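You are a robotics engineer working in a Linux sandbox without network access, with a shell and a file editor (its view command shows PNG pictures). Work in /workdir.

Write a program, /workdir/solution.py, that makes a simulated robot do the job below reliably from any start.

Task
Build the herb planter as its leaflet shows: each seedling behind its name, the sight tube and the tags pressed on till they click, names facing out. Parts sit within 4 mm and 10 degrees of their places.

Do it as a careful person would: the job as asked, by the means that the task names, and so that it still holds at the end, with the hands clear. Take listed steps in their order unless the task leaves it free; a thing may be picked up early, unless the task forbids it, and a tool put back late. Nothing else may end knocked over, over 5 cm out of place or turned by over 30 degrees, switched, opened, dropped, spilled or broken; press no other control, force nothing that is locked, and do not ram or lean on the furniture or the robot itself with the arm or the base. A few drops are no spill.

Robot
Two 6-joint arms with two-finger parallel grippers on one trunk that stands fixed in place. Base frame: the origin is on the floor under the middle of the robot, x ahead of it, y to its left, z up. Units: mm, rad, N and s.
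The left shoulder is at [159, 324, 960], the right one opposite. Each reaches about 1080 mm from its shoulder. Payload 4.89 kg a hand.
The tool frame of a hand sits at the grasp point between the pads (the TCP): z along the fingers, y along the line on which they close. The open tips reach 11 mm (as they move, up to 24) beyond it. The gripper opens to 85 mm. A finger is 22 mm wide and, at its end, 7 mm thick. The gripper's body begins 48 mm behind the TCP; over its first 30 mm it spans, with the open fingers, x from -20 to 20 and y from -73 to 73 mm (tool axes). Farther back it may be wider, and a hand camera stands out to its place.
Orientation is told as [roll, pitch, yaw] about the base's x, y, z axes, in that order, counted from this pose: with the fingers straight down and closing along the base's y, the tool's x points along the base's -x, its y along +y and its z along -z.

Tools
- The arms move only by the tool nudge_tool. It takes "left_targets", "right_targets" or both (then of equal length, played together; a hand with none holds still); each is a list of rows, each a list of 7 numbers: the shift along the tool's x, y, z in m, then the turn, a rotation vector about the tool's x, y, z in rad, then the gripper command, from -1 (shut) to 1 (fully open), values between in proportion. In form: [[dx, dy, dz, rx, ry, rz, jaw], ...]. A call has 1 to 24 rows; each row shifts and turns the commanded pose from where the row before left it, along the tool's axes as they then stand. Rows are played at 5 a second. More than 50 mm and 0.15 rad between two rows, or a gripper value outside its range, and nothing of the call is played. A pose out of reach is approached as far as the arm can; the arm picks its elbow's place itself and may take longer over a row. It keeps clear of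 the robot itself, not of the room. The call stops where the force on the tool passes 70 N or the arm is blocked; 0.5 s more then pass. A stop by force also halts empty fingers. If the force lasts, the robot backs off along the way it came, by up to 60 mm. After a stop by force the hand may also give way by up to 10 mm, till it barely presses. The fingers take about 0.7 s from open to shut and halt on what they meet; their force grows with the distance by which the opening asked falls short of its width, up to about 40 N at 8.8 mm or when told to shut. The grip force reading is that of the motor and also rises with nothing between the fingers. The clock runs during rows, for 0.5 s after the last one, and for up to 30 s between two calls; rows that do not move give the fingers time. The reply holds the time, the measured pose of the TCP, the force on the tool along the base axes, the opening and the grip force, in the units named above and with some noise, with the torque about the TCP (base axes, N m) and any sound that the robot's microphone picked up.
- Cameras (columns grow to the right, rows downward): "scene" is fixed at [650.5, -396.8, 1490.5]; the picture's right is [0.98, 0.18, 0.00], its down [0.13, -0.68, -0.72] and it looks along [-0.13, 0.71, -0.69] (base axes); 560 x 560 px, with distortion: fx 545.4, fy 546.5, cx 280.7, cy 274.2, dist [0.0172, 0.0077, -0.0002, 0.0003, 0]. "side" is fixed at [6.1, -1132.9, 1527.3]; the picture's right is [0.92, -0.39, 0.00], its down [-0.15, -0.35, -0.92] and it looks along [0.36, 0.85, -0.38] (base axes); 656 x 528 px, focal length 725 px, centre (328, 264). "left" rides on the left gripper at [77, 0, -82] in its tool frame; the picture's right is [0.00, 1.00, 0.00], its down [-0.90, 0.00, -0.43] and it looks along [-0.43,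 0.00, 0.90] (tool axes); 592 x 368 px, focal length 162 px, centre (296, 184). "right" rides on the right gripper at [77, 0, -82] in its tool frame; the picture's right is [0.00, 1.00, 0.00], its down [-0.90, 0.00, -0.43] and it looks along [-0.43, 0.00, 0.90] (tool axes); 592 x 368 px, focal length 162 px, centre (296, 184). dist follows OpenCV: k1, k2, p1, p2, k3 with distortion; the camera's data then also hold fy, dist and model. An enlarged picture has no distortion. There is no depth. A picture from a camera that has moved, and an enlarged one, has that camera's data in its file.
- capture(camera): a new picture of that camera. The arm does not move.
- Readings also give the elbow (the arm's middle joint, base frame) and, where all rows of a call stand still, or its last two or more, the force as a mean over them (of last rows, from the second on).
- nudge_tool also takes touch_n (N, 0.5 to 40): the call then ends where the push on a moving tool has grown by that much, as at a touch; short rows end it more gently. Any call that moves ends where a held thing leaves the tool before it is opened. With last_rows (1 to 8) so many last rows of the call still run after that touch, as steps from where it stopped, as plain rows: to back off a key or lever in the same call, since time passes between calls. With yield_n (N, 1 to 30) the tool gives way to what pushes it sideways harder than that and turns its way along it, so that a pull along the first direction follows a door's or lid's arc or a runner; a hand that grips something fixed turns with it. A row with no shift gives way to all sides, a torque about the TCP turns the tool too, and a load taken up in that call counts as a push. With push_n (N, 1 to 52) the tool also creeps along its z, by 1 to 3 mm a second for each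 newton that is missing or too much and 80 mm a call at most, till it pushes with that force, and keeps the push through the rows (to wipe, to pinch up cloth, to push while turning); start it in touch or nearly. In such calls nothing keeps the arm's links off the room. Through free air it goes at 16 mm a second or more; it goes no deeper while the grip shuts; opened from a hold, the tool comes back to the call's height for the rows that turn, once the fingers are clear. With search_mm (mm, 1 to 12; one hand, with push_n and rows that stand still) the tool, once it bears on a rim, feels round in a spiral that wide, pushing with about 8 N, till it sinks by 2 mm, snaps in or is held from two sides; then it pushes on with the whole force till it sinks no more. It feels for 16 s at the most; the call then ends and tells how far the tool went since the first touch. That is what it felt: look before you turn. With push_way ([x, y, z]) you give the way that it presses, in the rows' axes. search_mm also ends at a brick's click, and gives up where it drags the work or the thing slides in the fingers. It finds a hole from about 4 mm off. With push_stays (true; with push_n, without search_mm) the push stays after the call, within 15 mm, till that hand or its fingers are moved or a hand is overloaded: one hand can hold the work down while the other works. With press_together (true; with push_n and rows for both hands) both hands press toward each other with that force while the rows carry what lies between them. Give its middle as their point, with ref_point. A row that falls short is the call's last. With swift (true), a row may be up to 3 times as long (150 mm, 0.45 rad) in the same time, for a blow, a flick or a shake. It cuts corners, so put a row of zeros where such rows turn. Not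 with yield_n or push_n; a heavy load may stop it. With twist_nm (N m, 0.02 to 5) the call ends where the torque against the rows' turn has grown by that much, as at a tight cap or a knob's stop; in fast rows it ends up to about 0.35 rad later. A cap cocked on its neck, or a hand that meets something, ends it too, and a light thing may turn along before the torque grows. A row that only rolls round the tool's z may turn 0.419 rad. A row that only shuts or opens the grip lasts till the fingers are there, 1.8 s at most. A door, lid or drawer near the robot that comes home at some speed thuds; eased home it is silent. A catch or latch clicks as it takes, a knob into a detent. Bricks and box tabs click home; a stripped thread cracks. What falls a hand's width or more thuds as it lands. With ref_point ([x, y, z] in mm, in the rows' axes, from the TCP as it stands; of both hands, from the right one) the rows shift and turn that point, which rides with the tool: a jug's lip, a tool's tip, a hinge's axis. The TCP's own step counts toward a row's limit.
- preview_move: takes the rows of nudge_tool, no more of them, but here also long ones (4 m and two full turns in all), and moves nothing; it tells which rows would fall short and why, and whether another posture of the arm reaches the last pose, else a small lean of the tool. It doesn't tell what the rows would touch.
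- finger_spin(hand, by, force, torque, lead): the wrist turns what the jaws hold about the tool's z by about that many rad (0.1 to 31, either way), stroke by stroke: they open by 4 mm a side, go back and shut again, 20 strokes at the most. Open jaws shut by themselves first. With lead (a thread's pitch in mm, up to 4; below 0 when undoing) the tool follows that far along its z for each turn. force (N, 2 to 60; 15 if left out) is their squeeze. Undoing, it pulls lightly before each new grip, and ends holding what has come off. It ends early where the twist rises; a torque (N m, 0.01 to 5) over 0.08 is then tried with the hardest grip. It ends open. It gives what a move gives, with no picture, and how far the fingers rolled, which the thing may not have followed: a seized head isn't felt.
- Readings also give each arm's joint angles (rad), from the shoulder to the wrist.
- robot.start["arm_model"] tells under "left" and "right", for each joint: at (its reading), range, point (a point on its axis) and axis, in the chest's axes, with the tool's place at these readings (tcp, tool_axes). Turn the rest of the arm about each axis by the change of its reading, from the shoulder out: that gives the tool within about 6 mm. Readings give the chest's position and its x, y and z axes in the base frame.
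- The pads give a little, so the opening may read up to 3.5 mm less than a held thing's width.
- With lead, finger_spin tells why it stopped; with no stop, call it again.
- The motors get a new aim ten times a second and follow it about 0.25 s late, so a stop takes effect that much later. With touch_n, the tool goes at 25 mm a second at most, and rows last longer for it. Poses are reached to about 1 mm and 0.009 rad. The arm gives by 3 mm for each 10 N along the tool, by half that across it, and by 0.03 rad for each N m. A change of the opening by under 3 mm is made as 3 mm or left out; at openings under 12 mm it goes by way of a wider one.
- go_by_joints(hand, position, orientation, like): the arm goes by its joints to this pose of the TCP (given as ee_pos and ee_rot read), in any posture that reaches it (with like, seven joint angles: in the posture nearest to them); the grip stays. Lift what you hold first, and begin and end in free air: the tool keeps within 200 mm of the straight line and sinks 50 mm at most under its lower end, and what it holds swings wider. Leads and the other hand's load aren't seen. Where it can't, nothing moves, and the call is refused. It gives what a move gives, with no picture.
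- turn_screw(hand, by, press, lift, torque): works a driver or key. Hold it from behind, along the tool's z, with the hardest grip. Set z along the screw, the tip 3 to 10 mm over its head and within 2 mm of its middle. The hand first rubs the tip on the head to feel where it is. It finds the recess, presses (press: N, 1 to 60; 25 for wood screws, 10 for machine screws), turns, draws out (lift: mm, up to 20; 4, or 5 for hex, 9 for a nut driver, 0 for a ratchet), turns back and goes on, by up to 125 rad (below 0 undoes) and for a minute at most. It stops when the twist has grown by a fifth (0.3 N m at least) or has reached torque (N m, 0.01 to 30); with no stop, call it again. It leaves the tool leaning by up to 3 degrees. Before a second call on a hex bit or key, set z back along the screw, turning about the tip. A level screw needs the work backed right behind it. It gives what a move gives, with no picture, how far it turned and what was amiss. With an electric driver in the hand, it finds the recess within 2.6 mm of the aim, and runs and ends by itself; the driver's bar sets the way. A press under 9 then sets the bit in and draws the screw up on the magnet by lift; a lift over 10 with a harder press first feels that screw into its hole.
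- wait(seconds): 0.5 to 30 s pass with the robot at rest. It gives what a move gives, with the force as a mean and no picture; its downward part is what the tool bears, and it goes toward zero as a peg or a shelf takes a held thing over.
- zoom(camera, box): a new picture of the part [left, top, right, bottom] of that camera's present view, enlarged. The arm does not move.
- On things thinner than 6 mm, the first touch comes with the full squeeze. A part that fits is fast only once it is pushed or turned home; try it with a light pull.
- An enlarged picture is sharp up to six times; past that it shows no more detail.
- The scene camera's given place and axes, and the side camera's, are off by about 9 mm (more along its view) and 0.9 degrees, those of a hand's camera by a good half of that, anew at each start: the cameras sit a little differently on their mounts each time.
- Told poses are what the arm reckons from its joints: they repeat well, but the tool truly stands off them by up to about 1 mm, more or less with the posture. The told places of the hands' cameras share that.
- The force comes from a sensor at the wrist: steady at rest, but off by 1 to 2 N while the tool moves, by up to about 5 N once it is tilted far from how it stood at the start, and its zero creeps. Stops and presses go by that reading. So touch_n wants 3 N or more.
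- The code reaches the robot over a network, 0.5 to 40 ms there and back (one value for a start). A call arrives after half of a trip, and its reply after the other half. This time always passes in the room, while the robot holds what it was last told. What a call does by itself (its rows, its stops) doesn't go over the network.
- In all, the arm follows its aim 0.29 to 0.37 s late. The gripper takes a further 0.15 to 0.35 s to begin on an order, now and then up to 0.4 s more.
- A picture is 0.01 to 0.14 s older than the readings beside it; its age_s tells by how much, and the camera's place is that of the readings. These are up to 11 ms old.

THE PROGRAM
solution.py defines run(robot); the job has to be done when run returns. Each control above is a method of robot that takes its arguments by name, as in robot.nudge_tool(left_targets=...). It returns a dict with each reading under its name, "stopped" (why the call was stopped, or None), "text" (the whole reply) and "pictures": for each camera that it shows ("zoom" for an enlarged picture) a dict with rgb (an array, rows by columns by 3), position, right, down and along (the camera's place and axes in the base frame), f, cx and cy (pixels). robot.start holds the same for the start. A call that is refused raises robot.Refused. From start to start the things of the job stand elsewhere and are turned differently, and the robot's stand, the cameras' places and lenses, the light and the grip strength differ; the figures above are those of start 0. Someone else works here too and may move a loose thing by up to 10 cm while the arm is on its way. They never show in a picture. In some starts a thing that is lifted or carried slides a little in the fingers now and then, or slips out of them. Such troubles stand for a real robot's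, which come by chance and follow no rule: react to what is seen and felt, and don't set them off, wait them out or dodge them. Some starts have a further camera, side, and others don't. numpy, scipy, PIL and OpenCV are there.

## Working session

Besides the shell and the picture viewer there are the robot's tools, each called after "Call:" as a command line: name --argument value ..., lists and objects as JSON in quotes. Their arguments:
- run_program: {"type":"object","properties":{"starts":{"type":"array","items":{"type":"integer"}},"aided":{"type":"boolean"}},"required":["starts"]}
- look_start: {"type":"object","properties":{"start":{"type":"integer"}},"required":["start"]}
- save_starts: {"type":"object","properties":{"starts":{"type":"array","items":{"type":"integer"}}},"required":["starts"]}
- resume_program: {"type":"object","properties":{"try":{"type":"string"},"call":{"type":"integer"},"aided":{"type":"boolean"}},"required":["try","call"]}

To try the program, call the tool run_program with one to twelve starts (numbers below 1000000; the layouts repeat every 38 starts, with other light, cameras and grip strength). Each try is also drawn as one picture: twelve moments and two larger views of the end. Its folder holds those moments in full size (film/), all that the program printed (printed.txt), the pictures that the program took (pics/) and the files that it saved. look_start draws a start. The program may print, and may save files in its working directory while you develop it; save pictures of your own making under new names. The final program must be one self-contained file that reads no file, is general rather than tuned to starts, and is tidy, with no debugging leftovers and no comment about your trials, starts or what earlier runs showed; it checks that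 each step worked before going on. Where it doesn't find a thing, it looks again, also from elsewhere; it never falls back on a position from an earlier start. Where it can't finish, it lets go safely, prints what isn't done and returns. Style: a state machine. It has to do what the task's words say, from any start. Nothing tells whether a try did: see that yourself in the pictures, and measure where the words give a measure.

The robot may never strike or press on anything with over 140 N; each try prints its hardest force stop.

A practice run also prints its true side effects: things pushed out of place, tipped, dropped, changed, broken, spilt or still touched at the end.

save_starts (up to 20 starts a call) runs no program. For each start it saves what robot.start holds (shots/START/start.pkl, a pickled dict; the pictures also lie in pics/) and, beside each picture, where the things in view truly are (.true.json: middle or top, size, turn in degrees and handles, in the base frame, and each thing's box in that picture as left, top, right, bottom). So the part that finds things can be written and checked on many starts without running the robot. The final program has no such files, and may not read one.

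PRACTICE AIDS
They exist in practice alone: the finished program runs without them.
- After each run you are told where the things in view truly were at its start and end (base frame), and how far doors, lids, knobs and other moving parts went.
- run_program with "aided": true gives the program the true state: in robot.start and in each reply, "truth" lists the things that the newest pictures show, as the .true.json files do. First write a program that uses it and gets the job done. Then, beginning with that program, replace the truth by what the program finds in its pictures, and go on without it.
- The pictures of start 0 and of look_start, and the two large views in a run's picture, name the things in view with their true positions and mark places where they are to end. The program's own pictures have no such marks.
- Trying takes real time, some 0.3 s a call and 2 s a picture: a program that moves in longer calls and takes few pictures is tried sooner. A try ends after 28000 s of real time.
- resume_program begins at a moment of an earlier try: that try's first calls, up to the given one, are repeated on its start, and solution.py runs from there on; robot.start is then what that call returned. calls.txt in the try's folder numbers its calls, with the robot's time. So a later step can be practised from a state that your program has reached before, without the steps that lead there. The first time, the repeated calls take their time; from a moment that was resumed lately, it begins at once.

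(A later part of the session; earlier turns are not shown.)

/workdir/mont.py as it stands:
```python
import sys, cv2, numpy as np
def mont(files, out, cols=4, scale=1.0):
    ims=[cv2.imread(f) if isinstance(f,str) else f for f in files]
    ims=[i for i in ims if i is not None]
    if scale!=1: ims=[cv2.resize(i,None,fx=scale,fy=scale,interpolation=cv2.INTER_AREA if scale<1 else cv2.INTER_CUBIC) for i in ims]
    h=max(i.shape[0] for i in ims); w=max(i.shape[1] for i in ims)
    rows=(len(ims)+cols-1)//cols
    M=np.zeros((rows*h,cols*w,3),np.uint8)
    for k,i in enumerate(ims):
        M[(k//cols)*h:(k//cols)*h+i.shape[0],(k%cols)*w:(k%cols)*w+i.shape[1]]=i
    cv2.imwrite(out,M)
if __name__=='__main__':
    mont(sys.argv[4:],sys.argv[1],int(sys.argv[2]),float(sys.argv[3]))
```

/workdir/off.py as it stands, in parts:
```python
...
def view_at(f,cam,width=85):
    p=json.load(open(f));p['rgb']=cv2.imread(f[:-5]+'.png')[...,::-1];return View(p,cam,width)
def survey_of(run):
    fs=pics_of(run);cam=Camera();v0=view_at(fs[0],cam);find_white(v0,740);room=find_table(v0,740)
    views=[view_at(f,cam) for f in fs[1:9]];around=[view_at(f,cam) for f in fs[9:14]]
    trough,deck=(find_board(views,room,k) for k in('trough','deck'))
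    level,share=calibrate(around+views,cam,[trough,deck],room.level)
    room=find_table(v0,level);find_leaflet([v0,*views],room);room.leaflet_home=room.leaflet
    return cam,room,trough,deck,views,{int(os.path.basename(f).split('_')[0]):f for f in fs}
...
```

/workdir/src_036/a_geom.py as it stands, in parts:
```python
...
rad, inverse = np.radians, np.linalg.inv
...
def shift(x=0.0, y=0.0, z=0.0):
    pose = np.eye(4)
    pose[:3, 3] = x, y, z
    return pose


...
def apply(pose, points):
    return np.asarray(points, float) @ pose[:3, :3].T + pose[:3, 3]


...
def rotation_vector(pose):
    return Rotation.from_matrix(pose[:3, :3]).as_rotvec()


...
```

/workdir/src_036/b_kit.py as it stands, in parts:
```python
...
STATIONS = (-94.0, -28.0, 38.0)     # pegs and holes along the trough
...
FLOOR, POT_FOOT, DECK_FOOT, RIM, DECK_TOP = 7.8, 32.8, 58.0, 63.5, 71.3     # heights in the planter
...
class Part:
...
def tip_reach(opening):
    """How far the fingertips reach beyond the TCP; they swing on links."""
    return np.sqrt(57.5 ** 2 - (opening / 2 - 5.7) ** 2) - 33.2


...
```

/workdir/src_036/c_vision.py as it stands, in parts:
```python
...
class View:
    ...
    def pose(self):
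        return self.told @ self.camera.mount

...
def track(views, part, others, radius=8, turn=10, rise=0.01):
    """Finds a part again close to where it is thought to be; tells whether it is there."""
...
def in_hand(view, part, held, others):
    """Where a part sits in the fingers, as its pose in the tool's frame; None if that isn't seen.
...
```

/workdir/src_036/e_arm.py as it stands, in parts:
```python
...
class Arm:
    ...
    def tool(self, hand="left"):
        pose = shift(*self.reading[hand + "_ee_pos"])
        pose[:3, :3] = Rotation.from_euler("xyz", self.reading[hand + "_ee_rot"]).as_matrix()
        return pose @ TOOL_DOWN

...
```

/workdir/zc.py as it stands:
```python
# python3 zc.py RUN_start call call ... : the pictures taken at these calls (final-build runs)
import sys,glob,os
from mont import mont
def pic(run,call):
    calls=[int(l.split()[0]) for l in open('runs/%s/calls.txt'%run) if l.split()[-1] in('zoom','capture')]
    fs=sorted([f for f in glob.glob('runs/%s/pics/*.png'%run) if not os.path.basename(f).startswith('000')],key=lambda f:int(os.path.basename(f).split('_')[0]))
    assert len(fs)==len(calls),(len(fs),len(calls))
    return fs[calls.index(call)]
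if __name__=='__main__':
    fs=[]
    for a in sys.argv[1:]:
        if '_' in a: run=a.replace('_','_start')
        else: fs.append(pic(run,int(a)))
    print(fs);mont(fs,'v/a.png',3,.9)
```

Call:
run_program --starts '[128,136,121]'

```text
start 128: the program ran to its end; ended at 1381 s after 992 calls; force stops 0; side effects: none; picture: runs/037_start128/film.png
truly, at the start (base frame, mm): planter trough middle [670.0, 250.0, 772.0], turned -90.0 degrees; planter deck middle [569.0, 245.0, 751.0], turned -90.0 degrees; felt wick middle [494.0, 420.0, 753.0], turned 114.0 degrees; herb pot middle [864.0, 515.0, 765.0], turned -61.0 degrees; basil seedling middle [582.0, -49.0, 791.0], turned 47.0 degrees; felt wick middle [644.0, 533.0, 753.0], turned 156.0 degrees; herb pot middle [638.0, 467.0, 765.0], turned 64.0 degrees; coriander seedling middle [620.0, 43.0, 791.0], turned -58.0 degrees; felt wick middle [505.0, 285.0, 753.0], turned 104.0 degrees; herb pot middle [723.0, 520.0, 765.0], turned -85.0 degrees; chive seedling middle [718.0, 74.0, 791.0], turned -93.0 degrees; water float middle [440.0, 410.0, 783.0], turned -113.0 degrees; purple name tag middle [475.0, 159.0, 757.0], turned -58.0 degrees; green name tag middle [509.0, 51.0, 757.0], turned -88.0 degrees; yellow name tag middle [447.0, 318.0, 748.0], turned 137.0 degrees; sight tube middle [537.0, 495.0, 753.0], turned -44.0 degrees
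truly, at the end (base frame, mm): planter trough middle [669.0, 249.0, 772.0], turned -90.0 degrees; planter deck middle [686.0, 248.0, 809.0], turned -90.0 degrees; felt wick middle [685.0, 277.0, 760.0], turned 113.0 degrees; herb pot middle [687.0, 209.0, 798.0], turned 68.0 degrees; basil seedling middle [685.0, 341.0, 828.0], turned 45.0 degrees; felt wick middle [685.0, 211.0, 760.0], turned -123.0 degrees; herb pot middle [685.0, 341.0, 798.0], turned 5.0 degrees; coriander seedling middle [686.0, 275.0, 828.0], turned -87.0 degrees; felt wick middle [684.0, 343.0, 760.0], turned 113.0 degrees; herb pot middle [686.0, 276.0, 798.0], turned -176.0 degrees; chive seedling middle [687.0, 209.0, 828.0], turned -77.0 degrees; water float middle [686.0, 146.0, 790.0], turned -143.0 degrees; purple name tag middle [630.0, 343.0, 767.0], turned -90.0 degrees; green name tag middle [630.0, 277.0, 767.0], turned -90.0 degrees; yellow name tag middle [630.0, 211.0, 767.0], turned -90.0 degrees; sight tube middle [686.0, 146.0, 835.0], turned 171.0 degrees
185 s: the wick is in place
238 s: the wick is in place
331 s: the wick is in place
381 s: the float is in place
439 s: the deck is in place
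523 s: the tube is in place
568 s: the pot is in place
691 s: setback in insert: the pot doesn't go home
820 s: the pot is in place
909 s: the pot is in place
955 s: the basil is in place
1001 s: the coriander is in place
1047 s: the chive is in place
1110 s: the purple tag is in place
1165 s: the green tag is in place
1340 s: the yellow tag is in place
1374 s: the planter is built

start 136: the program ran to its end; ended at 1100 s after 807 calls; force stops 0; side effects: none; picture: runs/037_start136/film.png
truly, at the start (base frame, mm): planter trough middle [688.0, 404.0, 772.0], turned -97.0 degrees; planter deck middle [559.0, 398.0, 751.0], turned -91.0 degrees; felt wick middle [478.0, 576.0, 753.0], turned 126.0 degrees; herb pot middle [802.0, 665.0, 765.0], turned 10.0 degrees; basil seedling middle [632.0, 191.0, 791.0], turned -57.0 degrees; felt wick middle [483.0, 359.0, 753.0], turned -22.0 degrees; herb pot middle [556.0, 572.0, 765.0], turned 93.0 degrees; coriander seedling middle [704.0, 208.0, 791.0], turned -82.0 degrees; felt wick middle [430.0, 528.0, 753.0], turned 133.0 degrees; herb pot middle [678.0, 626.0, 765.0], turned -40.0 degrees; chive seedling middle [715.0, 122.0, 791.0], turned -115.0 degrees; water float middle [723.0, 695.0, 783.0], turned 156.0 degrees; purple name tag middle [476.0, 208.0, 748.0], turned -5.0 degrees; green name tag middle [635.0, 123.0, 757.0], turned -92.0 degrees; yellow name tag middle [450.0, 429.0, 757.0], turned -98.0 degrees; sight tube middle [564.0, 693.0, 763.0], turned -89.0 degrees
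truly, at the end (base frame, mm): planter trough middle [688.0, 404.0, 772.0], turned -97.0 degrees; planter deck middle [704.0, 402.0, 809.0], turned -97.0 degrees; felt wick middle [708.0, 430.0, 760.0], turned 71.0 degrees; herb pot middle [699.0, 365.0, 798.0], turned -102.0 degrees; basil seedling middle [715.0, 496.0, 828.0], turned -4.0 degrees; felt wick middle [715.0, 496.0, 760.0], turned -59.0 degrees; herb pot middle [715.0, 496.0, 798.0], turned 101.0 degrees; coriander seedling middle [708.0, 430.0, 828.0], turned 2.0 degrees; felt wick middle [700.0, 365.0, 760.0], turned 106.0 degrees; herb pot middle [708.0, 431.0, 798.0], turned -78.0 degrees; chive seedling middle [700.0, 365.0, 828.0], turned -91.0 degrees; water float middle [691.0, 301.0, 790.0], turned 89.0 degrees; purple name tag middle [661.0, 502.0, 767.0], turned -97.0 degrees; green name tag middle [653.0, 437.0, 767.0], turned -97.0 degrees; yellow name tag middle [645.0, 371.0, 767.0], turned -97.0 degrees; sight tube middle [692.0, 301.0, 835.0], turned -172.0 degrees
262 s: the wick is in place
315 s: the wick is in place
367 s: the wick is in place
420 s: the float is in place
435 s: setback in grasp: the deck isn't between the fingers
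553 s: the deck is in place
599 s: the tube is in place
643 s: the pot is in place
689 s: the pot is in place
734 s: the pot is in place
780 s: the basil is in place
828 s: the coriander is in place
874 s: the chive is in place
974 s: the purple tag is in place
1037 s: the green tag is in place
1092 s: the yellow tag is in place
1092 s: the planter is built

start 121: the program ran to its end; ended at 3144 s after 2110 calls; force stops 0; side effects: none; picture: runs/037_start121/film.png
truly, at the start (base frame, mm): planter trough middle [673.0, 305.0, 772.0], turned -88.0 degrees; planter deck middle [569.0, 295.0, 751.0], turned -90.0 degrees; felt wick middle [485.0, 356.0, 753.0], turned 10.0 degrees; herb pot middle [615.0, 516.0, 765.0], turned 107.0 degrees; basil seedling middle [644.0, 62.0, 791.0], turned 169.0 degrees; felt wick middle [763.0, 289.0, 753.0], turned 100.0 degrees; herb pot middle [459.0, 487.0, 765.0], turned 175.0 degrees; coriander seedling middle [708.0, 103.0, 791.0], turned -75.0 degrees; felt wick middle [467.0, 403.0, 753.0], turned -53.0 degrees; herb pot middle [451.0, 571.0, 765.0], turned 85.0 degrees; chive seedling middle [614.0, -23.0, 791.0], turned -81.0 degrees; water float middle [636.0, 585.0, 783.0], turned -22.0 degrees; purple name tag middle [489.0, 120.0, 748.0], turned 99.0 degrees; green name tag middle [549.0, 120.0, 757.0], turned -72.0 degrees; yellow name tag middle [472.0, 257.0, 748.0], turned -151.0 degrees; sight tube middle [526.0, 499.0, 763.0], turned -102.0 degrees
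truly, at the end (base frame, mm): planter trough middle [673.0, 305.0, 772.0], turned -88.0 degrees; planter deck middle [690.0, 305.0, 809.0], turned -88.0 degrees; felt wick middle [687.0, 400.0, 760.0], turned -73.0 degrees; herb pot middle [691.0, 268.0, 798.0], turned 34.0 degrees; basil seedling middle [688.0, 399.0, 828.0], turned 171.0 degrees; felt wick middle [691.0, 267.0, 760.0], turned 104.0 degrees; herb pot middle [687.0, 398.0, 798.0], turned 147.0 degrees; coriander seedling middle [690.0, 332.0, 828.0], turned 16.0 degrees; felt wick middle [689.0, 333.0, 760.0], turned -143.0 degrees; herb pot middle [689.0, 333.0, 798.0], turned 57.0 degrees; chive seedling middle [691.0, 268.0, 828.0], turned 161.0 degrees; water float middle [693.0, 203.0, 790.0], turned 144.0 degrees; purple name tag middle [489.0, 120.0, 748.0], turned 99.0 degrees; green name tag middle [549.0, 120.0, 757.0], turned -72.0 degrees; yellow name tag middle [472.0, 257.0, 748.0], turned -151.0 degrees; sight tube middle [694.0, 203.0, 835.0], turned -55.0 degrees
314 s: the wick is in place
323 s: setback in approach: the wick isn't where it was
533 s: setback in approach: the wick isn't where it was
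788 s: the wick is in place
840 s: the wick is in place
898 s: setback in grasp: the float isn't seen in the fingers
1163 s: the float is in place
1210 s: the deck is in place
1254 s: the tube is in place
1302 s: the pot is in place
1351 s: the pot is in place
1394 s: the pot is in place
1439 s: the basil is in place
1485 s: the coriander is in place
1532 s: the chive is in place
1548 s: setback in approach: the purple tag isn't where it was
1739 s: setback in approach: the purple tag isn't where it was
1978 s: setback in approach: the purple tag isn't where it was
2179 s: setback in approach: the purple tag isn't where it was
2422 s: setback in approach: the purple tag isn't where it was
2658 s: setback in approach: the purple tag isn't where it was
2900 s: setback in approach: the purple tag isn't where it was
3132 s: setback in approach: the purple tag isn't where it was
3132 s: not done: purple tag, green tag, yellow tag
```

```bash
cd /workdir; cp -r src src_037; cp solution.py solution_037.py; grep -E " (154[0-8]|173[0-9]|15[5-9][0-9]|16[0-2][0-9])\." runs/037_start121/calls.txt | grep zoom | tr '\n' ';'; echo; grep -E " (5[7-9][0-9]|6[0-9][0-9])\." runs/037_start128/calls.txt | grep zoom | tr '\n' ';'
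```

```text
1050 1548.1 s zoom;1058 1561.1 s zoom;1064 1567.3 s zoom;1070 1573.7 s zoom;1076 1579.7 s zoom;1082 1585.5 s zoom;1088 1591.8 s zoom;1094 1598.1 s zoom;1100 1604.3 s zoom;1106 1626.7 s zoom;1183 1738.9 s zoom;
424 577.3 s zoom;427 582.0 s zoom;434 589.6 s zoom;440 597.3 s zoom;442 599.0 s zoom;456 630.5 s zoom;458 632.2 s zoom;472 663.7 s zoom;474 665.3 s zoom;
```

```bash
cd /workdir && python3 zc.py 037_121 1050 1183 1064 037_128 427 434 440 442 456 458
```

```text
['runs/037_start121/pics/1107_zoom.png', 'runs/037_start121/pics/1242_zoom.png', 'runs/037_start121/pics/1121_zoom.png', 'runs/037_start128/pics/468_zoom.png', 'runs/037_start128/pics/475_zoom.png', 'runs/037_start128/pics/482_zoom.png', 'runs/037_start128/pics/484_zoom.png', 'runs/037_start128/pics/499_zoom.png', 'runs/037_start128/pics/501_zoom.png']
```

View /workdir/v/a.png

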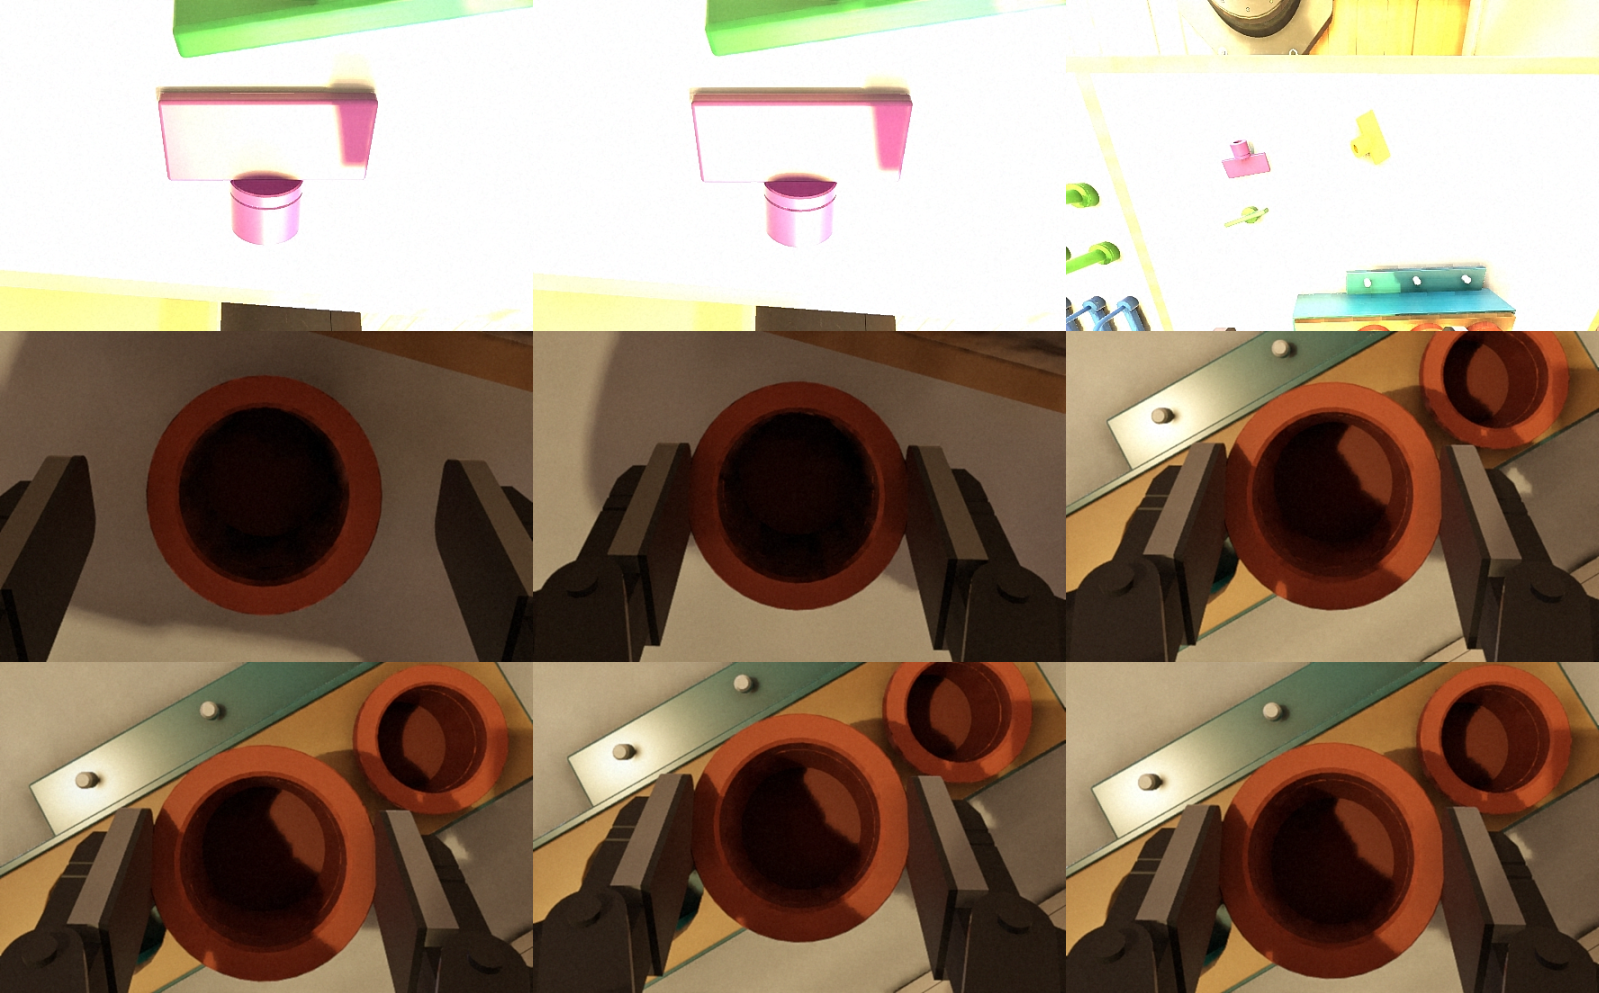

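```bash
cd /workdir && cat > t_pot.py <<'E'
exec(open('off.py').read())
cam,room,trough,deck,views,F=survey_of('037_start128')
v=view_at(F[468],cam,74);t=v.tool;print(t[:3,3],t[:3,2])
tip=(t@shift(z=tip_reach(51.8)-8))[:3,3]
pot=Part('pot',shift(tip[0],tip[1],room.level));print(track([v],pot,[]),pot.score,pot.pose[:3,3])
held=inverse(shift(z=-3)@t)@pot.pose;held=shift(y=-apply(held,pot.shape.middle)[1])@held;h0=held
for n in (475,482,499,515):
    if n not in F: print(n,'?',[k for k in F if 500<k<530]);continue
    v=view_at(F[n],cam,50.5);h=in_hand(v,pot,held,[]);held=h
    print(n,'%.2f'%pot.score,(h[:3,3]-h0[:3,3]).round(1),np.degrees(rotation_vector(h@inverse(h0))).round(1),'foot',(v.tool@h)[:3,3].round(1),'foot0',(v.tool@h0)[:3,3].round(1),(v.tool@h)[:3,2].round(3),(v.tool@h0)[:3,2].round(3))
tr=Part('trough',trough.pose);d=Part('deck',trough.pose@shift(z=DECK_FOOT))
for n in (484,501):
    v=view_at(F[n],cam,50.5);p=Part('pot',v.tool@held);print(track([v],d,[tr,p],8,4),d.score,apply(d.pose,(STATIONS[1],0,0)).round(1))
E
python3 t_pot.py; sed -n '440,460p' runs/037_start128/calls.txt | tr '\n' ';'
```

```text
[724.87012411 513.61179441 808.00267458] [-0.13409377  0.48467159 -0.86435659]
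True 1.0 [722.61129656 519.723566   740.2547922 ]
475 0.99 [ 0.  -0.2 -0.2] [ 0.  -0.1  0. ] foot [721.7 519.6 769.9] foot0 [721.8 519.7 769.8] [-0.     0.001  1.   ] [0. 0. 1.]
482 0.98 [ 0.1 -0.2 -0.4] [ 0.  -0.1  0. ] foot [686.6 277.2 839.7] foot0 [686.6 277.5 839.3] [-0.011  0.014  1.   ] [-0.009  0.012  1.   ]
499 0.99 [-0.1 -0.2 -0.8] [ 0.  -0.5  0. ] foot [686.1 278.6 838.8] foot0 [685.8 279.  838.1] [-0.014  0.003  1.   ] [-0.007 -0.001  1.   ]
515 ? [501, 516, 518]
True 0.7186258064126069 [685.9 278.5 798.3]
True 0.7303633643585501 [685.8 277.6 798.3]
440 597.3 s zoom;441 599.0 s wait;442 599.0 s zoom;443 600.8 s nudge_tool;444 601.8 s nudge_tool;445 602.9 s nudge_tool;446 604.0 s nudge_tool;447 605.3 s nudge_tool;448 606.8 s nudge_tool;449 623.6 s nudge_tool;450 625.1 s nudge_tool;451 626.2 s nudge_tool;452 627.3 s nudge_tool;453 628.3 s nudge_tool;454 629.4 s nudge_tool;455 630.4 s wait;456 630.5 s zoom;457 632.1 s wait;458 632.2 s zoom;459 634.0 s nudge_tool;460 635.0 s nudge_tool;
```

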